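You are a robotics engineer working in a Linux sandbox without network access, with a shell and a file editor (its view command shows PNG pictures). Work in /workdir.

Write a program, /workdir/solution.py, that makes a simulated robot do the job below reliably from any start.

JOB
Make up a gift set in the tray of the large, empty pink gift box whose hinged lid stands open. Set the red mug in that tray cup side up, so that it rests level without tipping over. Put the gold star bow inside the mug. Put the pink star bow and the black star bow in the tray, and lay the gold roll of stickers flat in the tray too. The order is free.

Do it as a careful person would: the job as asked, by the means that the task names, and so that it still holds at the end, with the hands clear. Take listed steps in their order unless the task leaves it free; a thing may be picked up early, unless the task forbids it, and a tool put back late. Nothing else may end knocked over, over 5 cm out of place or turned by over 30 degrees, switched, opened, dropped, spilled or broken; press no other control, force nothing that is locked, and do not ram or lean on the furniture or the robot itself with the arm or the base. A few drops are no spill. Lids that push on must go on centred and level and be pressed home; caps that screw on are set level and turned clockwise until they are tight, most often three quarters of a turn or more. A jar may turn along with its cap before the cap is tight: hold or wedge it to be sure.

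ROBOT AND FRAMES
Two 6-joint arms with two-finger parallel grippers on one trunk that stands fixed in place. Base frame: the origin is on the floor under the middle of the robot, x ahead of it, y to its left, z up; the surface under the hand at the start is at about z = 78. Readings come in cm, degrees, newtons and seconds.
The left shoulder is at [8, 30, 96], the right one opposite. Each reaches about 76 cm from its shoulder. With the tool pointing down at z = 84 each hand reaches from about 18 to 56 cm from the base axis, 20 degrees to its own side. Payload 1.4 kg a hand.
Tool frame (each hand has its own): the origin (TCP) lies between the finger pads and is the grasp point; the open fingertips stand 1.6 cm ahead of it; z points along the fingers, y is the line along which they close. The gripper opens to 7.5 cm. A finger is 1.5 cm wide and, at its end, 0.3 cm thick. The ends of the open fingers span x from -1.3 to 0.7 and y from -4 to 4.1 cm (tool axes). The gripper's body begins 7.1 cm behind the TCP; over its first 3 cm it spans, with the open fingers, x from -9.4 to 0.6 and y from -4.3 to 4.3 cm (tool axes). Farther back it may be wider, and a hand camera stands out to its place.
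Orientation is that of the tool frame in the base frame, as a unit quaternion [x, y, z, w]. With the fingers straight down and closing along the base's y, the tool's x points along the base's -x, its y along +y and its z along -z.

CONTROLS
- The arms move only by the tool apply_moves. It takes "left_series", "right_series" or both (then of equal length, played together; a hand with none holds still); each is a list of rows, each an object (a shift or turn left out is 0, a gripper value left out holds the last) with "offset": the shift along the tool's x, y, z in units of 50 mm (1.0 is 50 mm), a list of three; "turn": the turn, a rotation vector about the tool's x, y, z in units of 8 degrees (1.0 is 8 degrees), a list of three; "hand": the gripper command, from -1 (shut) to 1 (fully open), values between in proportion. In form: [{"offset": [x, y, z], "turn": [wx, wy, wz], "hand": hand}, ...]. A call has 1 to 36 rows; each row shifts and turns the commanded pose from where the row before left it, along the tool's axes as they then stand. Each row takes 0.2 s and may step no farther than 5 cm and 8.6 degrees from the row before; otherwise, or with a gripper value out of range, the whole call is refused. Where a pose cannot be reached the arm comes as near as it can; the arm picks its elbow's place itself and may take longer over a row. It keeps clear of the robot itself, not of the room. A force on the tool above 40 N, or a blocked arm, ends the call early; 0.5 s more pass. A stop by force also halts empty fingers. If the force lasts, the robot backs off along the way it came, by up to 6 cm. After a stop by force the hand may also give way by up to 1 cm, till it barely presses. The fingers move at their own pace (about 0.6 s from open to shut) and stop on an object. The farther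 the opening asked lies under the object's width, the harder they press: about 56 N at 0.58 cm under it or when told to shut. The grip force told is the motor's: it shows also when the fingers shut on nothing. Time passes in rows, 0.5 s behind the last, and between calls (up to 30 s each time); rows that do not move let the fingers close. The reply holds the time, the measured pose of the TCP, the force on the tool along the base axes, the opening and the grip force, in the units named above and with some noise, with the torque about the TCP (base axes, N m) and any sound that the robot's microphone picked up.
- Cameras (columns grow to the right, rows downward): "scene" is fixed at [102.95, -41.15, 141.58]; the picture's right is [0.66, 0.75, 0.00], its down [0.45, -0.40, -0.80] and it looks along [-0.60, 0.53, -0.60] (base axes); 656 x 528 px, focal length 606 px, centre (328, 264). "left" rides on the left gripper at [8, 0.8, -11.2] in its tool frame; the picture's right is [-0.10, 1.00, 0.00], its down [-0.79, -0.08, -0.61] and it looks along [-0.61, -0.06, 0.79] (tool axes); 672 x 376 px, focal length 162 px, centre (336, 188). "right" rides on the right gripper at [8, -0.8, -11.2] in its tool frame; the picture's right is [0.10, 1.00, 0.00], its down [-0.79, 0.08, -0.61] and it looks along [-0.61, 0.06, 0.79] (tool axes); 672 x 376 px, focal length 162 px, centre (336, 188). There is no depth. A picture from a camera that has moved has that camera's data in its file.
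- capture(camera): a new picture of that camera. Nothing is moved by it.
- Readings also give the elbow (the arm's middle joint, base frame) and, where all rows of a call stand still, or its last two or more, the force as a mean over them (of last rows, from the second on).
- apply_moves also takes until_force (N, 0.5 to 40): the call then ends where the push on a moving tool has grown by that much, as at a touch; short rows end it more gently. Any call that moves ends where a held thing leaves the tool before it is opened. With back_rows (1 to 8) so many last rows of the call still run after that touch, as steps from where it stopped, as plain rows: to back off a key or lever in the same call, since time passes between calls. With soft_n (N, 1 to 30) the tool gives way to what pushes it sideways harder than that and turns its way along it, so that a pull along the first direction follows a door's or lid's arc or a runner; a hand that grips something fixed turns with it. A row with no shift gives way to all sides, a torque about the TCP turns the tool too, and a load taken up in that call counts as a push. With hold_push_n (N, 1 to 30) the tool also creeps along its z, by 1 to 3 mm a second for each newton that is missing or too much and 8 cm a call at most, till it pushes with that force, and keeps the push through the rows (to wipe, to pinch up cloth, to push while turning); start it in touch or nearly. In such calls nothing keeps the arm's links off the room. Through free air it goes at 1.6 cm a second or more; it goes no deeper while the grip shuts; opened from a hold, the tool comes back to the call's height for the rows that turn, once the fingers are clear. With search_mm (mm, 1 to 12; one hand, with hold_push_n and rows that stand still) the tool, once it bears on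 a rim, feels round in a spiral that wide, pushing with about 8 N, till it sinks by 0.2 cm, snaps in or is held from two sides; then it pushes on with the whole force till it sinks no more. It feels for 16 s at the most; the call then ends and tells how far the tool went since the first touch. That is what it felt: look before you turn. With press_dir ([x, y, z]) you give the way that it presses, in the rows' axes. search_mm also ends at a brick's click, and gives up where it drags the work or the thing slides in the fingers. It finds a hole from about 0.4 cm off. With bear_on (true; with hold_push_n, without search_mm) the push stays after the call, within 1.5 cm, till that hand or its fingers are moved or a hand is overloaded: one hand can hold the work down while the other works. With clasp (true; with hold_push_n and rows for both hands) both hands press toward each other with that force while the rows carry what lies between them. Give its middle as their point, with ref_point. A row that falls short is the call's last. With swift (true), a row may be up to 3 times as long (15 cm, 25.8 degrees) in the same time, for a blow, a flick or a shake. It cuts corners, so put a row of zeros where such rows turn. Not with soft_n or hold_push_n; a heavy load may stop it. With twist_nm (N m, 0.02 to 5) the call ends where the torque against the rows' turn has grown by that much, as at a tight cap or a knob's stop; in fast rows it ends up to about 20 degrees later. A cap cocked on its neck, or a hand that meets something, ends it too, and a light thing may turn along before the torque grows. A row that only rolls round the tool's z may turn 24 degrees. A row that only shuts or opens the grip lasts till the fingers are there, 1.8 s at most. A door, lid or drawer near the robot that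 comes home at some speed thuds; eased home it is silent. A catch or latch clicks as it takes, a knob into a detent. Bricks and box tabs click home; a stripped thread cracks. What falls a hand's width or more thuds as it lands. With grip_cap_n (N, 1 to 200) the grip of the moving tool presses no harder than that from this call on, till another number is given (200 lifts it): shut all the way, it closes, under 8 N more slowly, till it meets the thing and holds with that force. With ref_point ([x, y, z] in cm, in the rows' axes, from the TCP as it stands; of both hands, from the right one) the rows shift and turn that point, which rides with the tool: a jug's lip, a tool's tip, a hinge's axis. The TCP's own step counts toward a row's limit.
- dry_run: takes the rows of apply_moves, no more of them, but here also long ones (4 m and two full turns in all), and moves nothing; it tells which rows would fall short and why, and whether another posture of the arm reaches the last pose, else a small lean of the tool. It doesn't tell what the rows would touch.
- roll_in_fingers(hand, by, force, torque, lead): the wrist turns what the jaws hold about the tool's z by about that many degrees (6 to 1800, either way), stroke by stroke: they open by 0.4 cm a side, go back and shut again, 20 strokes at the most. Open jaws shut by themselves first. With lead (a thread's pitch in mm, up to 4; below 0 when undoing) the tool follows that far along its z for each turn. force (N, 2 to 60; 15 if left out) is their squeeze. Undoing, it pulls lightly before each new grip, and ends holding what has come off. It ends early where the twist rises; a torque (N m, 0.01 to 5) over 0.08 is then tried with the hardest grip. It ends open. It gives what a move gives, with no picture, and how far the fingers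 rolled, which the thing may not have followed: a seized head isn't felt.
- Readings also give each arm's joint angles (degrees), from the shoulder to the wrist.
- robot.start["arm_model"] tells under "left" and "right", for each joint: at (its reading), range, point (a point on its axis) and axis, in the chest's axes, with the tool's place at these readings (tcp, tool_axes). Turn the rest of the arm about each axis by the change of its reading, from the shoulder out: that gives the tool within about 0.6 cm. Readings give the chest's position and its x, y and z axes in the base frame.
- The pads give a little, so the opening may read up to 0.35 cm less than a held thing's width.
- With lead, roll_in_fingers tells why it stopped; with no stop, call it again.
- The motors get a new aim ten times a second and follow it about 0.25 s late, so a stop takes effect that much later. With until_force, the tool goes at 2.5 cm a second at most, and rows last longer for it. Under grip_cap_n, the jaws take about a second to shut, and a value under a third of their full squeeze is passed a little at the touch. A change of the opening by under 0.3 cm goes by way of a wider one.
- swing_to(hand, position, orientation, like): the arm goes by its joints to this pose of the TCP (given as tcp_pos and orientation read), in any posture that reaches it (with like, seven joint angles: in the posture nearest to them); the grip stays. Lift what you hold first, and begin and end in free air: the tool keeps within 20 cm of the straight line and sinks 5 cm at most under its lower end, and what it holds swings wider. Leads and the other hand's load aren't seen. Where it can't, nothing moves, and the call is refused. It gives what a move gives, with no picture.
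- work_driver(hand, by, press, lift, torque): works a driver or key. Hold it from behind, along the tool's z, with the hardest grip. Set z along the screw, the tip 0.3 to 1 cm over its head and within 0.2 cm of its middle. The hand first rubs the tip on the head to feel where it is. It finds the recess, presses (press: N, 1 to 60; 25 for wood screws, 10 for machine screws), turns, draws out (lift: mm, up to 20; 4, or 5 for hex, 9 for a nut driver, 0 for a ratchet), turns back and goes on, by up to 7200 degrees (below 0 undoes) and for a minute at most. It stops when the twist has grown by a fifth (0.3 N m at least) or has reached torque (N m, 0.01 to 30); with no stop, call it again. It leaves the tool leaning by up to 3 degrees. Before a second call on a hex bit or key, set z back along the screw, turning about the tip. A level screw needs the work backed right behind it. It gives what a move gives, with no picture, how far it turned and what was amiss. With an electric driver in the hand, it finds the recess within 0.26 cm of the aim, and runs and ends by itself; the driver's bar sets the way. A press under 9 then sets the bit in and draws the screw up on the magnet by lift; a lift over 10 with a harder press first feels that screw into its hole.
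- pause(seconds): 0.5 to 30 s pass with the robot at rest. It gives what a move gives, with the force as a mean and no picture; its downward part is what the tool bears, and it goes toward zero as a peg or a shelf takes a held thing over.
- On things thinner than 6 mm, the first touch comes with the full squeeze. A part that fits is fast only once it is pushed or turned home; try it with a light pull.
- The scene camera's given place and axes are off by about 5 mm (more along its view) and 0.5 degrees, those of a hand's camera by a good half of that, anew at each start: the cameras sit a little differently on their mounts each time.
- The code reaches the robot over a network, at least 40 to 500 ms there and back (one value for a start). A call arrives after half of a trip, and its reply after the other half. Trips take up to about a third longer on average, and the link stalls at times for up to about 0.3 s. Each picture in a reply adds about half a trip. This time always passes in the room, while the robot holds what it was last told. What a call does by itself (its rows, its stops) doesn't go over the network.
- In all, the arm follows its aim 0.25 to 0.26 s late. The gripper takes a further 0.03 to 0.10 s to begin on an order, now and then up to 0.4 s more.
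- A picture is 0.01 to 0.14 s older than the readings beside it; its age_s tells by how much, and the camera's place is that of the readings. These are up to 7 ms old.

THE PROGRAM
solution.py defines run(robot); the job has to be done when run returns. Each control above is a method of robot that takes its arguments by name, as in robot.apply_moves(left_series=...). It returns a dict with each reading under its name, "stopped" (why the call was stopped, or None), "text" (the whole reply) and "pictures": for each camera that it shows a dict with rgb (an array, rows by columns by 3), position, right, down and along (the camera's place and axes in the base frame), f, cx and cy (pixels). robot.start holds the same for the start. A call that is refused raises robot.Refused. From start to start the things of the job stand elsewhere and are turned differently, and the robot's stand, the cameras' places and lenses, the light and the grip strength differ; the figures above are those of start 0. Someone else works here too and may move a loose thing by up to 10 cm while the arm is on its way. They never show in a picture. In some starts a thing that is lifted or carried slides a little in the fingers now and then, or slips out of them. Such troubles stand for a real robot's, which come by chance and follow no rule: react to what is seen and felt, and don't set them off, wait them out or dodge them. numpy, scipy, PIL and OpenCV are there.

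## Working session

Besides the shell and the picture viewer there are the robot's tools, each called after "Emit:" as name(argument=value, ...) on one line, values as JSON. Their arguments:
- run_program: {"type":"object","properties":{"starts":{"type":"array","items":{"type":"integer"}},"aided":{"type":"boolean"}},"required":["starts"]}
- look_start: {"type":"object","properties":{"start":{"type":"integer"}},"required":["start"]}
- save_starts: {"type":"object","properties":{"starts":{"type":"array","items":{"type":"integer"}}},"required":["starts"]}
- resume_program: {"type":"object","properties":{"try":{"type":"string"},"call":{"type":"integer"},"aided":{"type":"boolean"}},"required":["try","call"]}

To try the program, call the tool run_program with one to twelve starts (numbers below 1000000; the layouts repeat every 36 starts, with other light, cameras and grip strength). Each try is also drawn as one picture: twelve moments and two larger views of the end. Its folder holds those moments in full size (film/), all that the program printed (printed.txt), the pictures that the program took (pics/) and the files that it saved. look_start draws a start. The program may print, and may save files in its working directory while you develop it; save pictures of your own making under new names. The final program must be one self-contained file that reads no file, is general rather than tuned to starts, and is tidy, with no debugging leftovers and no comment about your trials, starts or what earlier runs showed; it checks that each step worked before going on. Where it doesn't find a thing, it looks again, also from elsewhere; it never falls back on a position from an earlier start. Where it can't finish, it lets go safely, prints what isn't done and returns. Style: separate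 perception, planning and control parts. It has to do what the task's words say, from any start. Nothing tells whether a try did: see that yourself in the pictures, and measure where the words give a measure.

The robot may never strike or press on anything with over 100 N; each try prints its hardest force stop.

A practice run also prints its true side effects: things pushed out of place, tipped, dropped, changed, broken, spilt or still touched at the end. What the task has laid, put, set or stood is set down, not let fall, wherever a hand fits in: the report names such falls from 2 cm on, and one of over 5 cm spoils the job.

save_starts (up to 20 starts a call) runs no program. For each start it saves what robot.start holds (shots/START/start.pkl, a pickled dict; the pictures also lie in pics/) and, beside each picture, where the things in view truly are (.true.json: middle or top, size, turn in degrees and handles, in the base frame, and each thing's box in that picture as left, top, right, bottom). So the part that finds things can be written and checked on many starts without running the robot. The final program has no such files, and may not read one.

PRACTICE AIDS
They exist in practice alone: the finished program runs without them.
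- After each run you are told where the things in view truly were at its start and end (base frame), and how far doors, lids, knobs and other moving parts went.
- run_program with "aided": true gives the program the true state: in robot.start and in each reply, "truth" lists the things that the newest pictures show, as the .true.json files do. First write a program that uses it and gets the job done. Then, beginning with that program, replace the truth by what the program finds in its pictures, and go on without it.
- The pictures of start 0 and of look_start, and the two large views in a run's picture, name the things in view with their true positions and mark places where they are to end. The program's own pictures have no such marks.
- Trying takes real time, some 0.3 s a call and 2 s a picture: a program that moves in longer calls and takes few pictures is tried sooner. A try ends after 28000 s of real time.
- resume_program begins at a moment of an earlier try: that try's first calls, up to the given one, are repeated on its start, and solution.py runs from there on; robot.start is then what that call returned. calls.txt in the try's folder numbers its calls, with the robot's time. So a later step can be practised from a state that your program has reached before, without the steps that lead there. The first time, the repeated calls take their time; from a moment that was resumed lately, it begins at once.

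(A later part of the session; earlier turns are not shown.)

```bash
cd /workdir && python3 inmug.py 050 1026:54.1,21.0:61.6,-6.4 1029:67.4,20.6:69.3,-7.7 1032:56.5,29.1:65.9,1.7 1033:55.7,18.3:67.1,-19.4; ls runs/050_start1028 runs/050_start1028/pics | head -120; cat runs/050_start1028/printed.txt; cat runs/050_start1028/calls.txt | cut -c1-150
```

```text
runs/050_start1028:
calls.txt
film
film.png
pics
printed.txt
solution.py

runs/050_start1028/pics:
000_left.json
000_left.png
000_right.json
000_right.png
000_scene.json
000_scene.png
008_right.json
008_right.png
010_right.json
010_right.png
029_right.json
029_right.png
031_right.json
031_right.png
042_right.json
042_right.png
043_scene.json
043_scene.png
047_right.json
047_right.png
054_right.json
054_right.png
057_right.json
057_right.png
072_right.json
072_right.png
076_right.json
076_right.png
089_right.json
089_right.png
090_scene.json
090_scene.png
095_right.json
095_right.png
098_right.json
098_right.png
111_right.json
111_right.png
122_right.json
122_right.png
123_scene.json
123_scene.png
128_right.json
128_right.png
130_right.json
130_right.png
143_right.json
143_right.png
146_right.json
146_right.png
154_right.json
154_right.png
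155_scene.json
155_scene.png
159_right.json
159_right.png
162_right.json
162_right.png
173_scene.json
173_scene.png
178_scene.json
178_scene.png
181_right.json
181_right.png
185_scene.json
185_scene.png
188_right.json
188_right.png
192_scene.json
192_scene.png
195_right.json
195_right.png
199_scene.json
199_scene.png
202_right.json
202_right.png
206_scene.json
206_scene.png
209_right.json
209_right.png
213_scene.json
213_scene.png
Setback: the red mug slipped out
Setback: the right arm was stopped: stopped in row 1 (right hand): the held thing left the tool; the commanded pose is now the measured one
Not done: red mug
1 6.7 s apply_moves
2 7.8 s swing_to
3 9.0 s apply_moves
4 13.1 s apply_moves
5 14.2 s swing_to
6 14.7 s capture
7 17.3 s apply_moves
8 17.8 s capture
9 19.7 s apply_moves
10 20.9 s apply_moves
11 22.1 s apply_moves
12 23.3 s apply_moves
13 24.5 s apply_moves
14 25.6 s apply_moves
15 26.8 s apply_moves
16 27.9 s apply_moves
17 30.9 s apply_moves
18 32.1 s apply_moves
19 33.7 s apply_moves
20 35.9 s apply_moves
21 41.5 s apply_moves
22 42.7 s swing_to
23 43.2 s capture
24 45.4 s apply_moves
25 45.8 s capture
26 47.8 s apply_moves
27 49.0 s apply_moves
28 50.2 s apply_moves
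29 51.3 s apply_moves
30 52.7 s apply_moves
31 55.6 s apply_moves
32 57.2 s apply_moves
33 58.8 s apply_moves
34 59.3 s capture
35 60.6 s capture
36 66.9 s apply_moves
37 68.1 s swing_to
38 68.6 s capture
39 75.2 s apply_moves
40 83.8 s apply_moves
41 87.5 s apply_moves
42 88.7 s swing_to
43 89.2 s capture
44 91.9 s apply_moves
45 92.5 s capture
46 94.5 s apply_moves
47 95.7 s apply_moves
48 97.0 s apply_moves
49 98.2 s apply_moves
50 99.4 s apply_moves
51 101.1 s apply_moves
52 102.3 s apply_moves
53 104.0 s apply_moves
54 106.0 s apply_moves
55 110.7 s apply_moves
56 111.9 s swing_to
57 112.4 s capture
58 115.8 s apply_moves
59 117.1 s swing_to
60 117.6 s capture
61 119.8 s apply_moves
62 122.0 s apply_moves
63 123.4 s apply_moves
64 124.7 s apply_moves
65 125.9 s apply_moves
66 127.1 s apply_moves
67 128.3 s apply_moves
68 129.5 s apply_moves
69 131.3 s apply_moves
70 133.4 s apply_moves
71 133.9 s capture
72 135.6 s capture
73 141.1 s apply_moves
74 147.2 s apply_moves
75 148.4 s swing_to
76 148.8 s capture
77 151.0 s apply_moves
78 152.8 s apply_moves
79 153.3 s capture
80 155.3 s apply_moves
81 156.5 s apply_moves
82 157.7 s apply_moves
83 158.8 s apply_moves
84 161.3 s apply_moves
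85 162.4 s apply_moves
86 164.0 s apply_moves
87 166.0 s apply_moves
88 171.1 s apply_moves
89 172.3 s swing_to
90 172.7 s capture
91 177.3 s apply_moves
92 178.4 s apply_moves
93 179.8 s apply_moves
94 181.2 s apply_moves
95 182.4 s apply_moves
96 183.8 s apply_moves
97 186.0 s apply_moves
98 188.8 s apply_moves
99 189.2 s capture
100 190.7 s capture
101 196.4 s apply_moves
102 204.5 s apply_moves
103 205.7 s swing_to
104 206.2 s capture
105 208.9 s apply_moves
106 209.3 s capture
107 211.3 s apply_moves
108 212.5 s apply_moves
109 213.7 s apply_moves
110 214.9 s apply_moves
111 217.5 s apply_moves
112 218.7 s apply_moves
113 220.3 s apply_moves
114 222.2 s apply_moves
115 230.2 s apply_moves
116 231.3 s swing_to
117 231.8 s capture
118 240.2 s apply_moves
119 241.4 s swing_to
120 241.9 s capture
121 246.9 s apply_moves
122 248.4 s apply_moves
123 250.4 s apply_moves
124 251.8 s apply_moves
125 254.0 s apply_moves
126 258.0 s apply_moves
127 258.5 s capture
128 259.9 s capture
129 263.3 s apply_moves
130 271.7 s apply_moves
131 272.9 s swing_to
132 273.4 s capture
133 275.4 s apply_moves
134 275.8 s capture
135 277.8 s apply_moves
136 279.0 s apply_moves
137 280.2 s apply_moves
138 281.4 s apply_moves
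139 282.6 s apply_moves
140 283.8 s apply_moves
141 285.2 s apply_moves
142 286.4 s apply_moves
143 288.6 s apply_moves
144 290.0 s apply_moves
145 290.4 s capture
146 293.6 s apply_moves
147 295.1 s swing_to
148 299.3 s apply_moves
149 300.5 s swing_to
150 301.0 s capture
151 310.7 s apply_moves
152 311.9 s swing_to
153 312.3 s capture
154 322.0 s apply_moves
155 323.2 s swing_to
156 323.8 s capture
157 333.6 s apply_moves
158 334.9 s swing_to
159 335.4 s capture
160 344.8 s apply_moves
161 346.0 s swing_to
162 346.5 s capture
163 356.5 s apply_moves
164 357.7 s swing_to
165 358.2 s capture
166 367.7 s apply_moves
167 368.9 s swing_to
168 369.4 s capture
169 379.3 s apply_moves
170 380.5 s swing_to
171 380.9 s capture
172 390.0 s apply_moves
173 391.2 s swing_to
174 391.7 s capture
175 401.7 s apply_moves
176 402.9 s swing_to
177 403.5 s capture
178 412.7 s apply_moves
179 413.9 s swing_to
180 414.4 s capture
```

View /workdir/v/inmug.png

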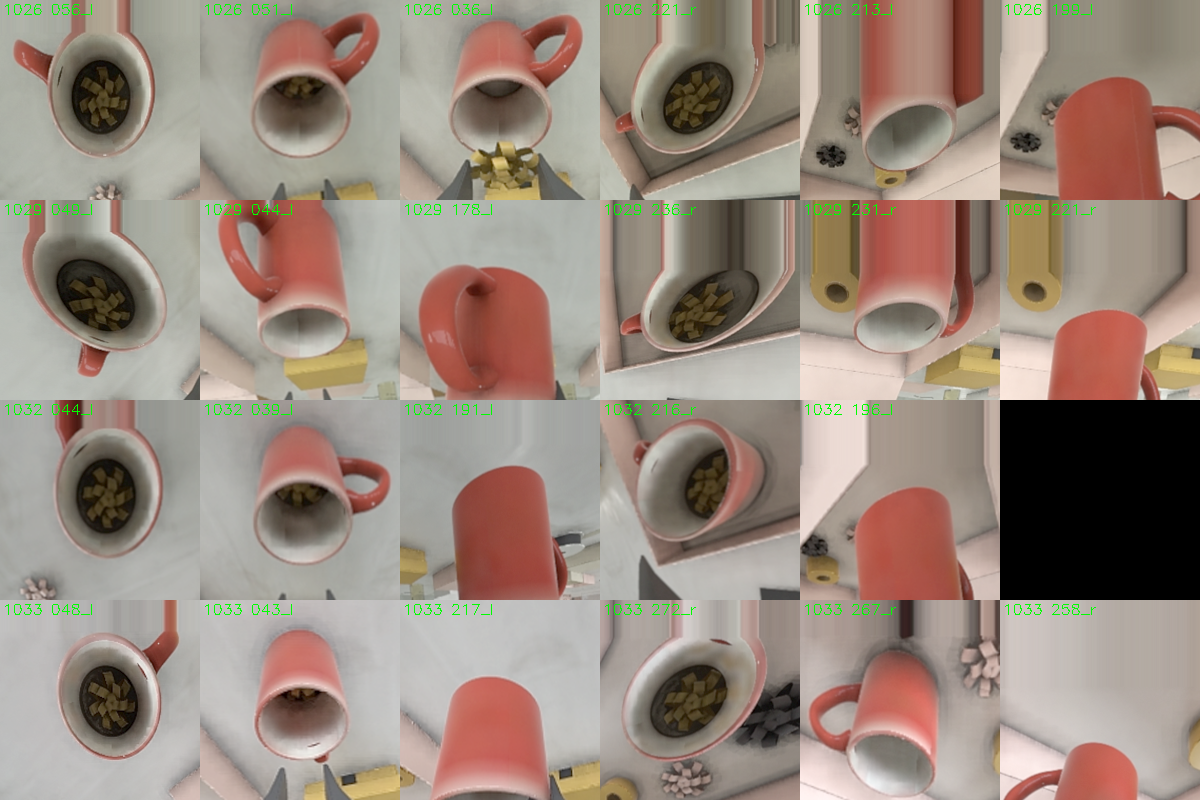

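View /workdir/runs/050_start1028/film.png

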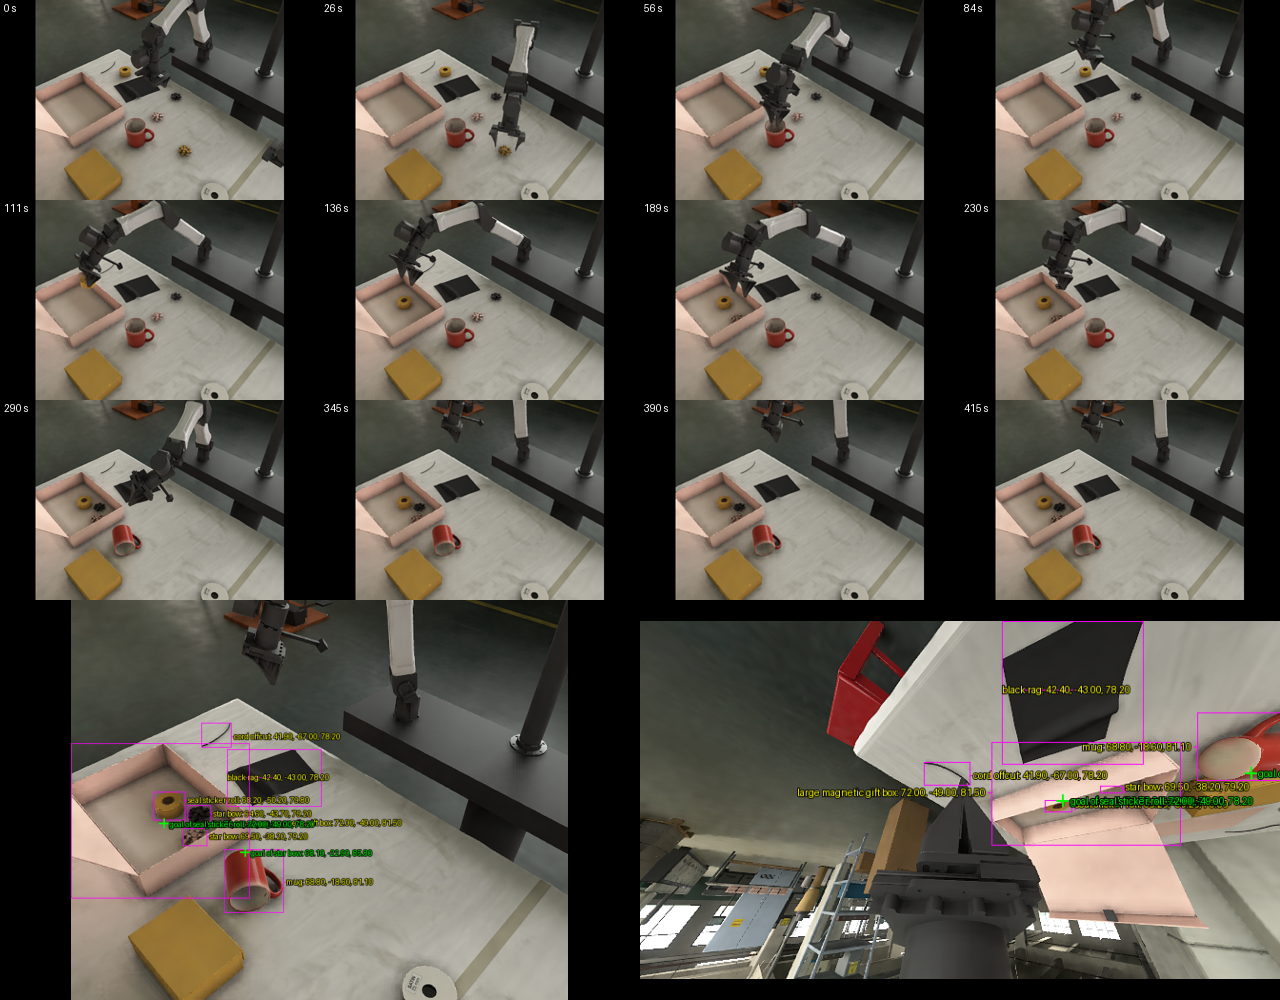

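```bash
cd /workdir && cat mont.py; wc -l src/*; cat src/p5_job.py
```

```text
import sys, cv2, numpy as np
def mont(files, out, cols=3, scale=1.0, labels=None):
    ims=[]
    for i,f in enumerate(files):
        im=cv2.imread(f) if isinstance(f,str) else f.copy()
        if scale!=1: im=cv2.resize(im,None,fx=scale,fy=scale,interpolation=cv2.INTER_AREA if scale<1 else cv2.INTER_CUBIC)
        if labels: cv2.putText(im,str(labels[i]),(5,20),0,0.7,(0,255,0),2)
        ims.append(im)
    h=max(i.shape[0] for i in ims); w=max(i.shape[1] for i in ims)
    rows=(len(ims)+cols-1)//cols
    M=np.zeros((rows*h,cols*w,3),np.uint8)
    for k,im in enumerate(ims):
        r,c=divmod(k,cols); M[r*h:r*h+im.shape[0],c*w:c*w+im.shape[1]]=im
    cv2.imwrite(out,M)
    94 src/dev.py
    48 src/p0_head.py
   240 src/p1_geom.py
   324 src/p2a_perception.py
   308 src/p2b_things.py
   321 src/p2c_world.py
   587 src/p3_planning.py
   182 src/p4_control.py
   381 src/p5_job.py
  2485 total


# ======================================================================================
# The job
# ======================================================================================

MOST_STEPS = 36
MOST_SEARCHES = 5
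MOST_MISSES = 3
DEEP_PINCH = 0.53   # the opening from which the pads lie well along the curve of the mug's wall
PARKING_SWINGS = (45.0, 80.0)
BEARING_LOOKS = ((0.0, 0.0), (-20.0, 35.0), (20.0, -35.0))   # swing from the box's bearing, yaw
LOOKOUTS = [(swing, radius) for radius in (30.0, 46.0) for swing in (-15.0, -55.0, 25.0)]


class Job:
    def __init__(self, robot):
        self.robot = robot
        self.world = World()
        self.arms = {side: Arm(robot, side) for side in SIDES}
        self.grip = None
        self.searches = 0

    def run(self):
        pictures = self.robot.start["pictures"]
        self.look_from_afar(pictures["scene"])
        for side, arm in self.arms.items():
            self.look(arm, pictures[side])
        for _ in range(MOST_STEPS):
            try:
                if not self.step():
                    break
            except Setback as setback:
                print("Setback:", setback)
                self.recover()
        for arm in self.arms.values():
            self.attempt(self.park, arm)
        undone = self.world.undone()
        print("Not done: " + ", ".join(undone) if undone else "The gift set is made up.")

    def step(self):
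        """Does the next thing that is due; tells whether there is any use in going on."""
        world = self.world
        if not world.undone():
            self.inspect()
            return bool(world.undone())
        if world.missing() and self.searches == 0:
            self.search()
        if world.fallen and self.right_mug():
            return True
        move = None
        if world.box is not None:
            for arm in self.arms.values():
                self.find_bearings(arm)
            move = plan_move(world, [arm.calibration for arm in self.arms.values()])
        if move is None:
            world.drop_look_alikes()
            self.search()
            world.reconsider_decoys()
            return self.searches <= MOST_SEARCHES
        arm = self.arms[move.side]
        self.make_way(arm)
        self.pick(arm, move)
        self.set_down(arm, move.goal, move.wish)
        self.look_from_afar()
        if move.goal == MUG:
            self.look_into_mug()
        return True

    @staticmethod
    def attempt(action, *arguments):
        """Tells whether an action that the job can do without went through."""
        try:
            action(*arguments)
        except Setback as setback:
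            print("Setback:", setback)
            return False
        return True

    # ---- Looking ---------------------------------------------------------------------

    def look_from_afar(self, picture=None):
        view = View(picture or self.robot.capture(camera="scene")["pictures"]["scene"])
        for side, arm in self.arms.items():
            view.block_arm(side, arm.pose, arm.opening)
        self.world.locate_box(view)
        if self.world.box is not None:
            self.world.observe(view, from_hand=False)

    def look(self, arm, picture=None):
        """Looks with a hand's camera; tells whether the box was seen where it is known to be.

        A hand that could not be calibrated on the box is only trusted about what lies right before it.
        """
        world, view = self.world, arm.view(picture)
        if self.grip is not None:
            self.grip.pose = held_pose(view, self.grip.name, arm.pose, self.grip.pose, world.handle_bearings())
        if world.box is None:
            world.locate_box(view)
        sure = world.box is not None and calibrate(view, world.box, arm.calibration, arm.read, self.grip is not None)
        if arm.calibration.known:
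            world.observe(view, from_hand=True)
        elif world.box is not None and arm.bearing_looks == len(BEARING_LOOKS):
            view.height_doubt, view.reach = 1.5, 21.0
            world.observe(view, from_hand=True)
        return sure

    def find_bearings(self, arm):
        """Shows the box and the open fingers to the hand's camera until both have been fitted."""
        toward = np.clip(bearing(self.world.box.p - SWING_AXIS[arm.side]), -35.0, 35.0)
        for swing, yaw in BEARING_LOOKS[arm.bearing_looks:]:
            if arm.calibration.known and arm.mount_fitted:
                return
            arm.bearing_looks += 1
            self.visit(arm, raised_pose(arm.side, toward + swing, 42.0, yaw, 35.0))

    def visit(self, arm, pose):
        """Looks from a pose, if the hand can get there."""
        self.make_way(arm)
        if pose is not None and self.attempt(self.travel, arm, pose):
            self.look(arm)

    def clear_view(self, swing):
        for arm in self.arms.values():
            self.attempt(self.park, arm, swing)
        self.look_from_afar()

    def search(self):
        """Looks for what is missing: from afar with the arms drawn aside, then all over with the hands."""
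        self.searches += 1
        for swing in PARKING_SWINGS:
            self.clear_view(swing)
            if not self.world.missing():
                return
        if GOLD_BOW in self.world.missing():
            self.look_into_mug()
        for side, arm in self.arms.items():
            for swing, radius in LOOKOUTS:
                if self.world.missing():
                    self.visit(arm, raised_pose(side, outward(side, swing), radius, 0.0, radius - 30.0))

    def look_at(self, point, most_slant):
        """Looks down on a point with the hand that gets the better view of it."""
        views = [plan_viewpoint(self.world, arm.calibration, point, most_slant) for arm in self.arms.values()]
        best = int(np.argmin([cost for cost, _ in views]))
        if np.isfinite(views[best][0]):
            self.visit(self.arms[SIDES[best]], views[best][1])

    def look_into_mug(self):
        if MUG in self.world.things and not self.world.bow_seen_in_mug:
            self.look_at(self.world.things[MUG].p + 2.0 * UP, 25.0)

    def inspect(self):
        """Checks that all is where it belongs, with the hands clear."""
        world = self.world
        self.look_into_mug()
        self.clear_view(PARKING_SWINGS[0])
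        for name in list(world.unseen):
            if name in world.unseen and name in world.things:
                self.look_at(world.things[name].p, 50.0)

    # ---- Moving ----------------------------------------------------------------------

    def travel(self, arm, goal):
        spheres = gripper_spheres(arm.opening)
        if self.grip is not None:
            spheres = np.vstack([spheres, self.grip.spheres()])
        paths = plan_journey(self.world, arm.calibration, arm.calibration.true(arm.aim), goal, spheres)
        if not paths:
            raise Setback(f"no free way for the {arm.side} hand")
        for path in paths:
            arm.follow(path, FREE_PACE if self.grip is None else LADEN_PACE)

    def park(self, arm, swing=PARKING_SWINGS[0]):
        goal = raised_pose(arm.side, outward(arm.side, swing), 36.0, 0.0, 20.0)
        if length(goal.p - arm.pose.p) > 5.0:
            self.travel(arm, goal)

    def make_way(self, arm):
        for other in self.arms.values():
            if other is not arm:
                self.park(other)

    def pick(self, arm, move):
        world, name = self.world, move.name
        planned = world.things[name].p
        most_cost = 4.0 + grasp_cost(world, arm.calibration, name, grasp_pose(name, planned, move.axes, move.rim))

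        def grasp():
            if name not in world.things or apart(world.things[name].p, planned) > SLACK:
                raise Setback(f"the {name} is not where it was")
            pose = grasp_pose(name, world.things[name].p, move.axes, move.rim)
            if not grasp_cost(world, arm.calibration, name, pose) < most_cost:
                raise Setback(f"the {name} needs another grasp")
            return pose

        world.expect_miss(name, move.axes)
        arm.open(HANDLING[name].approach)
        self.travel(arm, above(world, arm.calibration, name, grasp(), planned))
        self.look(arm)
        top = above(world, arm.calibration, name, grasp(), planned)
        arm.go(top, slack=1.0)
        arm.go(hover(name, grasp()))
        for _ in range(3):
            self.look(arm)
            off = apart(grasp().p, arm.pose.p)
            arm.settle(hover(name, grasp()))
            if off < 0.7:
                break
        self.close_on(arm, name, grasp())
        self.grip, arm.bears_mug = first_grip(name, arm.side, arm.pose, world.take(name), move.rim), name == MUG
        self.lift(arm, hover(name, Pose(arm.pose.p, move.axes)), top.shifted(TRAIL * UP))

    def lift(self, arm, just_clear, top):
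        """Raises what is held, gently at first, and feels whether it stays in the fingers."""
        pinch = arm.opening
        for pose, pace in ((just_clear, FINE_PACE), (top, LADEN_PACE)):
            arm.go(pose, pace)
            self.check_grip(arm)
            if arm.opening < min(DEEP_PINCH, pinch - 0.15):
                self.look(arm)
                raise Setback(f"the {self.grip.name} has slid in the fingers")

    @staticmethod
    def close_on(arm, name, pose):
        """Lowers the fingers and shuts them. A pinch that only gets the edge of the mug's rim is made again, deeper."""
        for deeper in (0.0, 0.4, 0.8):
            if deeper:
                arm.open(HANDLING[name].approach)
            if arm.lower(pose.shifted(-deeper * UP)) > 0.8 + deeper:
                raise Setback(f"the fingers met something over the {name}")
            arm.shut(HANDLING[name].force)
            if name != MUG or arm.opening > DEEP_PINCH:
                break
        if not arm.holds(name):
            raise Setback(f"the fingers did not get the {name}")

    def check_grip(self, arm):
        if not arm.holds(self.grip.name):
            raise Setback(f"the {self.grip.name} slipped out")

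    def set_down(self, arm, goal, wish):
        world, grip, name = self.world, self.grip, self.grip.name

        def landing():
            self.check_grip(arm)
            if goal == MUG and MUG not in world.things:
                raise Setback(f"the {MUG} is not where it was")
            found = plan_landing(world, arm.calibration, grip, arm.pose, goal, wish)
            if found is None:
                raise Setback(f"no place for the {name}")
            return found

        def approach(spot, pose):
            self.travel(arm, above(world, arm.calibration, name, pose, spot))
            if not self.look(arm) and goal == TRAY:
                self.look_from_afar()
                self.look(arm)

        if name == MUG:
            self.look(arm)
        spot, first = landing()
        approach(spot, first)
        wish = wish or Pose(spot, first.R @ grip.pose.R)
        spot, pose = landing()
        if apart(pose.p, first.p) > 2.0 or length(to_vector(pose.R.T @ first.R)) > 12.0:
            approach(spot, pose)
        top = above(world, arm.calibration, name, pose, spot)
        arm.go(top, slack=0.7)
        if goal == MUG:
            arm.go(pose.shifted(2.0 * UP))
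            self.look(arm)
            spot = landing()[0]
        pose = setting_pose(world, grip, spot, pose.R)
        arm.go(pose.shifted(2.0 * UP))
        arm.settle(pose.shifted(2.0 * UP), 0.15 if goal == MUG else 0.25)
        self.check_grip(arm)
        if arm.lower(pose) > (1.2 if goal == TRAY else 1.5):
            raise Setback(f"the {name} met something on its way down")
        self.let_go(arm, goal)
        arm.go(top.shifted(TRAIL * UP))
        self.look(arm)

    def let_go(self, arm, goal):
        if arm.bears_mug:
            arm.rest_mug()
        name, placed = self.grip.name, arm.pose @ self.grip.pose
        arm.open(HANDLING[name].release)
        self.grip = None
        self.world.put(name, placed, goal)
        if goal == MUG:
            self.narrow_fingers(arm, name)
        arm.go(hover(name, arm.pose), FINE_PACE)

    @staticmethod
    def narrow_fingers(arm, name):
        """Keeps the fingers from jamming in the mug's mouth, unless what they let go is still between them."""
        arm.open(KINDS[name].radius, HANDLING[name].force)
        if arm.opening > HANDLING[name].widths[0]:
            arm.open(HANDLING[name].release)

    def right_mug(self):
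        """Stands the fallen mug up again; tells whether a hand could try."""
        world = self.world
        self.look_at(world.fallen.outward(GLAZE_MIDDLE * UP), 35.0)
        if not world.fallen:
            return True
        planned = world.fallen
        plan = min((plan_righting(world, arm.calibration) for arm in self.arms.values()), key=lambda plan: plan.cost)
        if not np.isfinite(plan.cost):
            return False
        arm = self.arms[plan.side]

        def mug():
            if not world.fallen or apart(world.fallen.p, planned.p) > SLACK:
                raise Setback(f"the {MUG} is not where it was")
            return world.fallen

        self.make_way(arm)
        arm.open(HANDLING[MUG].approach)
        self.travel(arm, before_mouth(mug(), plan.hold)[0])
        self.look(arm)
        top, outside = before_mouth(mug(), plan.hold)
        arm.go(top, slack=1.0)
        arm.go(outside)
        self.look(arm)
        outside, lying = before_mouth(mug(), plan.hold)[1], mug()
        arm.settle(outside)
        if length(arm.pose.p - outside.p) > 1.5 or length(to_vector(outside.R.T @ arm.pose.R)) > 12.0:
            raise Setback(f"the {arm.side} hand did not get before the {MUG}")
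        world.fallen, world.mug_left_at = None, lying.p
        arm.go(lying @ plan.hold, FINE_PACE)
        arm.settle(lying @ plan.hold)
        arm.shut(HANDLING[MUG].force)
        if not arm.holds(MUG):
            arm.open(HANDLING[MUG].approach)
            arm.go(outside, FINE_PACE)
            raise Setback(f"the fingers did not get the {MUG}")
        self.grip, world.held = Grip(MUG, plan.side, plan.hold.inverse(), plan.rim), MUG
        arm.follow(swung_up(lying, plan.twist, plan.draw, np.linspace(0.0, 1.0, 61)) @ plan.hold, FINE_PACE)
        self.check_grip(arm)
        self.let_go(arm, TABLE)
        self.rise(arm)
        self.look(arm)
        self.look_from_afar()
        return True

    def recover(self):
        """Gets both hands empty and clear of things, and sees how things stand."""
        for arm in self.arms.values():
            if self.grip is not None and self.grip.side == arm.side:
                self.attempt(self.unload, arm)
            elif arm.clenched:
                self.attempt(arm.open, min(arm.opening + 2.0, FULL_OPENING))
            self.attempt(self.rise, arm)
        self.world.drop_phantoms(MOST_MISSES)
        self.look_from_afar()

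    def rise(self, arm):
        if arm.pose.p[2] < TRAVEL_Z:
            arm.go(Pose(at_height(arm.pose.p, TRAVEL_Z + TRAIL), arm.pose.R))

    def unload(self, arm):
        """Sets what is held down where it is, if it has not left its place or cannot be brought to bare table."""
        world, grip = self.world, self.grip
        if arm.holds(grip.name) and apart((arm.pose @ grip.pose).p, world.taken_from[-1]) > 3.0:
            self.attempt(self.rise, arm)
            self.attempt(self.set_down, arm, TABLE, None)
        if self.grip is not None and arm.holds(grip.name):
            foot = world.on_ground((arm.pose @ grip.pose).p)
            pose = setting_pose(world, grip, foot, levelled(arm.pose.R, grip))
            self.attempt(arm.go, pose.shifted(2.0 * UP), FINE_PACE)
            self.attempt(arm.lower, pose)
            self.let_go(arm, TABLE)
        elif self.grip is not None:
            world.lose(grip.name, arm.pose.p)
            self.grip, arm.bears_mug, self.searches = None, False, 0


def run(robot):
    Job(robot).run()
```

```bash
cd /workdir && cat src/p0_head.py && cat src/p3_planning.py | head -400
```

```text
"""Make up a gift set: mug, sticker roll and two bows into the tray, the gold bow into the mug.

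Parts: geometry, perception, planning, control, and the job that ties them together.
Lengths are in cm and angles in degrees, in the base frame unless said otherwise.
"""
from copy import copy
from dataclasses import dataclass, field
from itertools import product

import cv2
import numpy as np
from scipy.ndimage import gaussian_filter1d
from scipy.spatial import ConvexHull
from scipy.spatial.transform import Rotation

TABLE_Z = 78.0
UP = np.array([0.0, 0.0, 1.0])
SIDES = ("left", "right")

# The gift box, in its own frame: x from the front wall to the hinge, y across, z up from the table.
BOX_HALF = np.array([12.58, 17.27])
BOX_FOOT, BOX_HEIGHT = 0.15, 7.0
BOX_WALL = 0.27
TRAY_FLOOR, TRAY_LINING = 0.3, 0.5
LID_LEAN, LID_LENGTH, LID_FLAP, LID_OVERHANG = 35.2, 25.4, 3.8, 0.1


@dataclass(frozen=True)
class Kind:
    """A round thing of the job."""
    radius: float
    height: float
    reach: float   # from a shoulder, beyond which no hand could take it off the table


BOX, MUG, ROLL = "pink gift box", "red mug", "gold roll of stickers"
GOLD_BOW, PINK_BOW, BLACK_BOW = "gold star bow", "pink star bow", "black star bow"
BOWS = (GOLD_BOW, PINK_BOW, BLACK_BOW)
KINDS = {
    MUG: Kind(3.9, 9.5, 78.0),
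    ROLL: Kind(3.2, 3.0, 72.0),
    GOLD_BOW: Kind(2.55, 1.9, 71.0),
    BLACK_BOW: Kind(2.55, 1.9, 71.0),
    PINK_BOW: Kind(2.55, 1.9, 71.0),
}
MUG_WALL = 0.4
# Middle line of the mug's handle: distance from the mug's axis, height over its foot.
HANDLE = np.array([[4.5, 7.9], [5.6, 7.8], [6.6, 7.1], [7.2, 5.8], [7.0, 4.5], [6.3, 3.4], [5.3, 2.7], [4.4, 2.4]])


# ======================================================================================
# Planning
# ======================================================================================

@dataclass(frozen=True)
class Handling:
    """How the fingers take a thing."""
    tip_height: float   # of the fingertips over the thing's foot
    approach: float     # opening on the way down
    widths: tuple       # openings that tell that it is held
    release: float      # opening to let go
    force: float
    slant: float        # how far off level it may be set down


HANDLING = {
    MUG: Handling(7.0, 3.2, (0.15, 1.8), 2.4, 200.0, 0.0),
    ROLL: Handling(0.9, FULL_OPENING, (5.7, 6.8), FULL_OPENING, 30.0, 15.0),
    **{bow: Handling(0.4, FULL_OPENING, (4.2, 5.5), 6.0, 25.0, 30.0) for bow in BOWS},
}
FINGERTIPS = np.array([[-0.9, 0.0, 1.6], [0.6, 0.0, 1.6]])
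TILTS = np.array([-15.0, 0, 10, 20, 25, 30, 35, 40, 45, 50, 55, 60, 65, 70, 75])
YAWS = np.array([-90.0, -60, -40, -20, 0, 20, 40, 60, 90])
TRAVEL_Z = 91.5
TRAIL = 2.5   # by which the hand may hang under its aim while it rises or draws back
MUG_SLANT = 9.0   # from which the mug rights itself, if it has swung in the fingers and cannot be set down level
STOP_COST = 1.5
ROOMY = 8.0
# Heights over the tray's floor at which a small thing may be let go where the hand cannot get lower, and their costs.
DROPS, DROP_COSTS = (0.0, 1.0, 1.65, 3.0), (0.0, 0.9, 2.2, 16.0)


@dataclass
class Grip:
    """A thing in the fingers."""
    name: str
    side: str
    pose: Pose   # of the thing, in the tool frame
    rim: int     # which side of the mug is pinched

    def spheres(self):
        kind = KINDS[self.name]
        rings = [at_height((kind.radius - 0.9) * RIM[::9], z) for z in np.arange(0.9, kind.height, 3.8)]
        return np.column_stack([self.pose.outward(np.vstack(rings)), np.full(8 * len(rings), 0.9)])


@dataclass
class Move:
    """One hand takes one thing to a place in the tray, on the table or over the mug."""
    name: str
    side: str
    axes: np.ndarray   # of the tool as it takes the thing
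    rim: int
    goal: str
    wish: Pose         # of the thing as it is set down
    cost: float


# ---- Room and reach ------------------------------------------------------------------

def room(world, points, ignore=()):
    """The distance from points to the nearest thing, wall or part of the robot's stand, up to ROOMY."""
    posts = POSTS + [(pose.p, KINDS[name].radius, pose.p[2] + KINDS[name].height)
                     for name, pose in world.things.items() if name not in ignore]
    if MUG in world.things and "handle" not in ignore:
        bearings = world.handle_bearings()
        bearings = bearings[np.unique(np.linspace(0, len(bearings) - 1, 8).astype(int))]
        on_handle = world.things[MUG].outward(handle_points(bearings)[:, :4].reshape(-1, 3))
        posts += [(point, 0.6, point[2] + 0.6) for point in on_handle]
    if world.fallen and MUG not in ignore:
        radius = KINDS[MUG].radius
        posts += [(middle, radius, middle[2] + radius) for middle in world.fallen.outward(np.outer((2.0, 7.5), UP))]
    flat = points.reshape(-1, 3)
    x, y, z = np.ascontiguousarray(flat.T, np.float32)
    distance = np.full(len(flat), ROOMY)

    def near(low, high):
        low, high = np.float32(low - ROOMY), np.float32(high + ROOMY)
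        return np.flatnonzero((z < high[2]) & (x > low[0]) & (x < high[0]) & (y > low[1]) & (y < high[1]))

    for frame, half in world.slabs():
        extent = np.abs(frame.R) @ half
        index = near(frame.p - extent, frame.p + extent)
        distance[index] = np.minimum(distance[index], slab_distance(flat[index], frame, half))
    for foot, radius, top in posts:
        index = near(foot - radius, at_height(foot + radius, top))
        distance[index] = np.minimum(distance[index], post_distance(flat[index], foot, radius, top))
    return distance.reshape(points.shape[:-1])


def clearance(world, poses, spheres, ignore=()):
    """The least gap round spheres that ride on the tool. The table counts for those behind the fingers."""
    centres = poses.outward(spheres[:, :3])
    gap = room(world, centres, ignore)
    gap = np.where(spheres[:, 2] < -5.0, np.minimum(gap, centres[..., 2] - TABLE_Z - 0.3), gap)
    return (gap - spheres[:, 3]).min(-1)


def gap_cost(gap):
    return np.where(gap < 0.1, np.inf, 3.0 * ramp(gap, 2.2, 0.4) ** 2 + 20.0 * ramp(gap, 0.5, 0.1))


def reach_cost(calibration, poses):
    joints, spare = inverse_kinematics(calibration.side, calibration.read(poses))
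    margin = joint_margin(joints)
    cost = 1.5 * ramp(spare, 3.2, 0.6) ** 2 + 5.0 * ramp(spare, 0.8, LEAST_SPARE) + ramp(margin, 10.0, 0.0) ** 2
    return np.where((spare < LEAST_SPARE) | (margin < 0.0), np.inf, cost)


# ---- Poses at a thing ----------------------------------------------------------------

def rim_sides(name):
    return np.array([1, -1] if name == MUG else [0])


def rim_depths():
    """For each of TILTS, how deep the fingers can straddle the mug's wall before the inner one meets the rim."""
    z = np.linspace(FINGER[0, 0], -4.0, 57)
    edges = np.vstack([np.column_stack([np.interp(-z, -FINGER[:, 0], FINGER[:, k]), 0 * z, z]) for k in (1, 2)])
    ahead, _, height = np.moveaxis(tool_axes(0.0, TILTS) @ (edges - GRIP_POINT).T, 1, 0)
    return np.where(np.abs(ahead) > 2.6, height - height.min(1, keepdims=True), np.inf).min(1)


RIM_DEPTHS = rim_depths()
SHALLOWNESS = (np.maximum(2.2 - RIM_DEPTHS, 0.0) / 1.1) ** 3


def tip_height(name, axes):
    """Of the fingertips over the foot of a thing that they hold."""
    if name != MUG:
        return HANDLING[name].tip_height
    tilt = np.degrees(np.arctan2(-axes[..., 2, 0], -axes[..., 2, 2]))
    return np.maximum(HANDLING[MUG].tip_height, KINDS[MUG].height - np.interp(tilt, TILTS, RIM_DEPTHS))


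def grasp_pose(name, foot, axes, rim):
    """The tool with these axes about a thing that stands on `foot`; the mug is pinched at its rim."""
    beside = (KINDS[MUG].radius - MUG_WALL / 2) * np.asarray(rim)[..., None] * axes[..., 1]
    height = foot[..., 2] + tip_height(name, axes) - (axes[..., 2, :] @ FINGERTIPS.T).min(-1)
    return Pose(at_height(foot + beside - axes @ GRIP_POINT, height), axes)


def first_grip(name, side, tool, pose, rim):
    """The grip on a thing that stands at `pose`, once the pads have squared it between them."""
    held = Pose(tool.p, tool_axes(*tool_angles(tool.R)[:2])).inverse() @ pose
    held.p[1] = -rim * (KINDS[MUG].radius - MUG_WALL / 2)
    return Grip(name, side, held, rim)


def setting_pose(world, grip, foot, axes):
    """The tool with these axes where the held thing's foot is at `foot`, or as low as the ground allows."""
    kind = KINDS[grip.name]
    lowest = (np.vstack([grip.pose.outward(kind.radius * RIM), FINGERTIPS]) @ axes[2]).min()
    height = max(foot[2] - axes[2] @ grip.pose.p, world.on_ground(foot)[2] - lowest)
    return Pose(at_height(foot - axes @ grip.pose.outward(UP * min(kind.height / 2, 1.5)), height), axes)


def levelled(axes, grip):
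    """The nearest axes of the tool at which the held thing is upright."""
    up = axes @ grip.pose.R[:, 2]
    return from_vector(unit(np.cross(up, UP)) * np.degrees(np.arccos(np.clip(up[2], -1, 1)))) @ axes


def hover(name, pose):
    """Straight over a grasp, with the fingertips just clear of the thing's top."""
    return pose.shifted(np.multiply.outer(KINDS[name].height - tip_height(name, pose.R) + 1.3, UP))


def above(world, calibration, name, poses, feet):
    """Where the tool comes down from: high enough to look, and to lift a thing over the tray's wall.

    Near the end of the arm's reach, that is a little closer to the shoulder for small things.
    """
    rise = np.where(world.in_tray(feet) & (feet[..., 2] < TABLE_Z + 2), BOX_HEIGHT + 1.8, 3.0)
    tops = Pose(at_height(poses.p, np.maximum(poses.p[..., 2] + rise, TRAVEL_Z)), poses.R)
    if name == MUG:
        return tops
    joints, spare = inverse_kinematics(calibration.side, calibration.read(tops))
    pull = np.clip(3.0 - spare, 0.0, 0.3 * (tops.p[..., 2] - poses.p[..., 2]))
    return tops.shifted(-pull[..., None] * heading(joints[..., 0]))


def rate_poses(world, calibration, name, feet, opening, ignore):
    """The cost of having the tool at a thing on each of `feet`, indexed [foot, yaw, tilt, rim side].

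    The tool's yaw is counted from the arm's own bearing to the thing.
    """
    side, rims = calibration.side, rim_sides(name)
    cost = np.full((len(feet), len(YAWS), len(TILTS), len(rims)), np.inf)
    farthest = 52.0 + 26.0 * np.sin(np.radians(TILTS)) * np.cos(np.radians(YAWS[:, None])) + 3.0 * (name == MUG)
    index = np.nonzero((apart(feet, SWING_AXIS[side])[:, None, None, None] < farthest[..., None]) & (cost > 0))
    feet, yaw, tilt = feet[index[0]], YAWS[index[1]], TILTS[index[2]]
    poses = grasp_pose(name, feet, tool_axes(bearing(feet - SWING_AXIS[side]) + yaw, tilt), rims[index[3]])
    total = ((tilt - 20) / 40) ** 2 + 0.6 * (yaw / 60) ** 2
    if name == MUG:
        total += np.where(world.in_tray(feet), 4.0, 1.5) * SHALLOWNESS[index[2]]
    tops = above(world, calibration, name, poses, feet)
    total += np.maximum(reach_cost(calibration, poses), reach_cost(calibration, tops))
    alive = np.isfinite(total)
    total[alive] += gap_cost(clearance(world, poses[alive], gripper_spheres(opening), ignore))
    alive = np.isfinite(total) & ~world.in_tray(feet) & (feet[:, 2] < TABLE_Z + 2)
    if name != MUG and alive.any():
        swept = grid((-1.0, 0.5), np.linspace(-1, 1, 17) * (FULL_OPENING / 2 + 0.4), (1.4,))
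        swept = swept[np.abs(swept[:, 1]) > KINDS[name].radius]
        total[alive] += 2.0 * world.clutter_at(poses[alive].outward(swept)).mean(-1)
    cost[index] = total
    return cost


def grasp_cost(world, calibration, name, pose):
    gap = clearance(world, pose, gripper_spheres(HANDLING[name].approach), (name,))
    return reach_cost(calibration, pose) + gap_cost(gap)


def option_axes(side, foot, yaw, tilt):
    """The tool's axes for indices of `rate_poses`."""
    return tool_axes(bearing(foot - SWING_AXIS[side]) + YAWS[yaw], TILTS[tilt])


def slanted(name, held):
    """The costs of holding a thing at each tilt, if it need not stay quite level."""
    slant = np.abs(TILTS - TILTS[:, None]) / (HANDLING[name].slant + 1.0)
    return (held[:, :, None] + np.where(slant > 1, np.inf, slant ** 2)[..., None]).min(1)


def only(shape, *index):
    """Costs that allow just one choice."""
    costs = np.full(shape, np.inf)
    costs[index] = 0.0
    return costs


class Places:
    """The ways in which one hand can take a thing from each of several spots, or set it down there.

    Costs of its standing are indexed [spot, turn] and costs of its being held [turn, tilt, rim side];
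    the turn of a held thing counts from the tool's yaw. Only the mug, with its handle, has more than one turn.
    """

    def __init__(self, world, calibration, name, spots, goal=None):
        self.name, self.side, self.spots = name, calibration.side, spots
        self.turns = np.arange(len(RIM) if name == MUG else 1)
        self.yaws = self.turn_of(bearing(spots - SWING_AXIS[self.side])[:, None] + YAWS)
        self.standing = np.zeros((len(spots), len(self.turns)))
        self.holding = np.zeros((len(self.turns), 1, len(rim_sides(name))))
        if goal is None:
            self.cost = rate_poses(world, calibration, name, spots, HANDLING[name].approach, (name,))
            axes = tool_axes(bearing(spots[0] - SWING_AXIS[self.side]) + YAWS[:, None], TILTS)
            for missed in world.missed_axes(name):
                self.cost += 5.0 * ramp((axes * missed).sum((-2, -1)), 2.5, 3.0)[..., None]
            return
        ignore = (name, MUG, "handle") if MUG in (name, goal) else (name,)
        self.cost = rate_poses(world, calibration, name, spots, HANDLING[name].release, ignore)
        if goal != MUG:
            gap = room(world, spots + UP, ignore) - KINDS[name].radius
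            drop = np.interp(spots[:, 2] - world.on_ground(spots)[:, 2], DROPS, DROP_COSTS)
            self.standing += (gap_cost(gap - 0.2) + drop)[:, None]
        if name == MUG:
            handles = bearing(RIM)[:, None] + world.handle_bearings()
            gaps = room(world, spots[:, None, None] + handle_points(bearing(RIM))[:, [2, 3, 5]], ignore).min(-1)
            self.standing += gap_cost(gaps[:, self.turn_of(handles)].min(-1) - 1.0)
            from_pinch = np.abs(wrap(handles[..., None] - 90.0 * rim_sides(name))).min(1)
            self.holding += np.where(from_pinch < 50.0, np.inf, 0.0)[:, None] if goal == TABLE else 0.0

    def turn_of(self, degrees):
        return np.rint(np.asarray(degrees) * len(RIM) / 360.0).astype(int) % len(self.turns)

    def to_hand(self, standing):
        """The least costs of being held, given those of standing here."""
        turns = (self.turns + self.yaws[..., None]) % len(self.turns)
        ways = np.take_along_axis((standing + self.standing)[:, None], turns, 2)
        return (ways[..., None, None] + self.cost[:, :, None]).min((0, 1))

    def from_hand(self, held):
        """The least costs of standing here, given those of being held."""
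        ways = held[(self.turns - self.yaws[..., None]) % len(self.turns)]
        return (ways + self.cost[:, :, None]).min((1, 3, 4)) + self.standing

    def hand_spheres(self, spot):
        """The room that the hand takes at these spots, in its best pose there."""
        yaw, tilt, rim = np.unravel_index(self.cost[spot].reshape(len(spot), -1).argmin(1), self.cost.shape[1:])
        feet, spheres = self.spots[spot], gripper_spheres(HANDLING[self.name].release)
        poses = grasp_pose(self.name, feet, option_axes(self.side, feet, yaw, tilt), rim_sides(self.name)[rim])
        return np.dstack([poses.outward(spheres[:, :3]), np.tile(spheres[:, 3], (len(spot), 1))])


# ---- Choosing moves ------------------------------------------------------------------

def goal_spots(world, name, goal):
    """Places for a thing's foot: over the mug's mouth, on the tray's floor or on bare table."""
    radius = KINDS[name].radius
    if goal == MUG:
        return world.things[MUG].outward(UP * (KINDS[MUG].height + 0.5))[None]
    if goal == TRAY:
        limits = BOX_HALF - BOX_WALL - radius - 0.9
        spots = grid(*(np.linspace(-limit, limit, int(limit / 0.7) + 1) for limit in limits))
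        spots = world.box.outward(at_height(spots, TRAY_FLOOR))
        far = from_shoulders(spots) > 57.0
        return np.vstack([spots] + [spots[far] + drop * UP for drop in DROPS[1:] if name != MUG])
    spots = at_height(grid(np.arange(24.0, 66.0, 3.0), np.arange(-51.0, 52.0, 3.0)), TABLE_Z)
    size = 2 * int((radius + 2.0) / CELL) + 1
    near = cv2.dilate(world.clutter, cv2.getStructuringElement(cv2.MORPH_ELLIPSE, (size, size)))
    free = (world.clutter_at(spots, near) < 0.3) & world.surely_table(spots) & ~world.in_tray(spots)
    return spots[free & (room(world, spots + UP, (name,)) > radius + 2.0)]


class Routes:
    """The best ways of bringing a thing to each spot where it may end.

    A way is one move, or more with stops on the table, where the hand or the grip changes.
    """

    def __init__(self, world, calibrations, name, stop_cost):
        self.name, self.thing = name, world.things[name]
        self.goal = MUG if name == GOLD_BOW else TRAY
        spots, stops = goal_spots(world, name, self.goal), goal_spots(world, name, TABLE)
        self.picks = [Places(world, calibration, name, self.thing.p[None]) for calibration in calibrations]
        self.ends = [Places(world, calibration, name, spots, self.goal) for calibration in calibrations]
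        start = only(self.picks[0].standing.shape, 0, self.picks[0].turn_of(bearing(self.thing.R[:, 0])))
        held = [slanted(name, pick.to_hand(start)) for pick in self.picks]
        totals = [self._arrive(self.ends, held).min(-1)]
        if len(stops) and totals[0].min() > 0.5 + stop_cost:
            self.halts = [Places(world, calibration, name, stops, TABLE) for calibration in calibrations]
            self.first_stop = self._arrive(self.halts, held).min(0)
            for _ in range(2):
                standing = self._arrive(self.halts, held).min(0) + stop_cost
                held = [slanted(name, halt.to_hand(standing) + halt.holding) for halt in self.halts]
                totals.append(self._arrive(self.ends, held).min(-1))
        totals = np.vstack(totals)
        order = np.argsort(totals.min(0))[:300]
        self.index = order[np.isfinite(totals.min(0)[order])]
        self.spots, self.costs = spots[self.index], totals.min(0)[self.index]
        self.stops, self.hands = np.divmod(totals.argmin(0)[self.index], len(calibrations))

    @staticmethod
    def _arrive(places, held):
        return np.array([place.from_hand(costs) for place, costs in zip(places, held)])

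    def hand_spheres(self):
        return np.array([end.hand_spheres(self.index) for end in self.ends])[self.hands, np.arange(len(self.index))]

    def first_move(self, choice):
        """The move that begins the way to one of the spots."""
        name, goal, places = self.name, self.goal, self.ends
        ahead = only(places[0].standing.shape, self.index[choice])
        for _ in range(self.stops[choice]):
            held = [slanted(name, place.to_hand(ahead)) + halt.holding for place, halt in zip(places, self.halts)]
            goal, places, ahead = TABLE, self.halts, self._arrive(self.halts, held).min(0)
        if goal == TABLE:
            ahead = only(ahead.shape, *np.unravel_index((self.first_stop + ahead).argmin(), ahead.shape))
        spot, facing = np.unravel_index(ahead.argmin(), ahead.shape)
        now = self.picks[0].turn_of(bearing(self.thing.R[:, 0]))
        costs = np.array([pick.cost[0] + slanted(name, place.to_hand(ahead))[(now - pick.yaws[0]) % len(pick.turns)]
                          for pick, place in zip(self.picks, places)])
        hand, yaw, tilt, rim = np.unravel_index(costs.argmin(), costs.shape)
        side = self.picks[hand].side
        return Move(name, side, option_axes(side, self.thing.p, yaw, tilt), rim_sides(name)[rim], goal,
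                    Pose(places[hand].spots[spot], turn(2, bearing(RIM[facing]))), self.costs[choice])


def share_tray(routes):
    """Gives each thing, in the order of their coming, a spot of its own; returns the move for the first."""
    chosen, totals = np.zeros((1, 0), int), np.zeros(1)
    for count, route in enumerate(routes):
        hands = route.hand_spheres()
        cost = totals[:, None] + route.costs + 0.05 * route.costs ** 2
        for k, other in enumerate(routes[:count]):
            kind, taken = KINDS[other.name], np.unique(chosen[:, k])
            crowding = np.zeros((len(other.spots), len(route.spots)))
            for index, foot in zip(taken, other.spots[taken]):
                between = apart(foot, route.spots) - KINDS[route.name].radius - kind.radius - 0.5
                beside = post_distance(hands[..., :3], foot, kind.radius, TABLE_Z + TRAY_FLOOR + kind.height)
                crowding[index] = gap_cost(np.minimum(between, (beside - hands[..., 3]).min(1) - 0.3))
            cost += np.minimum(crowding, 60.0)[chosen[:, k]]
        best = np.argsort(cost, axis=None)[:20000]
        earlier, spot = np.unravel_index(best, cost.shape)
        chosen, totals = np.column_stack([chosen[earlier], spot]), cost.ravel()[best]
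    return routes[0].first_move(chosen[0, 0])


def hemmed_in(world, calibrations, name):
    """Whether a thing would be much easier to take with the others gone."""
    foot, opening = world.things[name].p[None], HANDLING[name].approach
    now, alone = (min(rate_poses(world, calibration, name, foot, opening, ignore).min() for calibration in calibrations)
                  for ignore in ((name,), (*KINDS, "handle") if name != MUG else tuple(KINDS)))
    return now > alone + 2.0


def plan_move(world, calibrations):
    """The next move, with the things taken in their order as far as they can be moved well; or None."""
    names, routes = [name for name in world.undone() if name in world.things], []
    for name in sorted(names, key=lambda name: hemmed_in(world, calibrations, name)):
        if name == GOLD_BOW and (routes or MUG not in world.things):
            continue
        route = Routes(world, calibrations, name, STOP_COST * 3 ** world.stops_made[name])
        if len(route.spots) and name == GOLD_BOW:
            return route.first_move(0)
        if len(route.spots):
```

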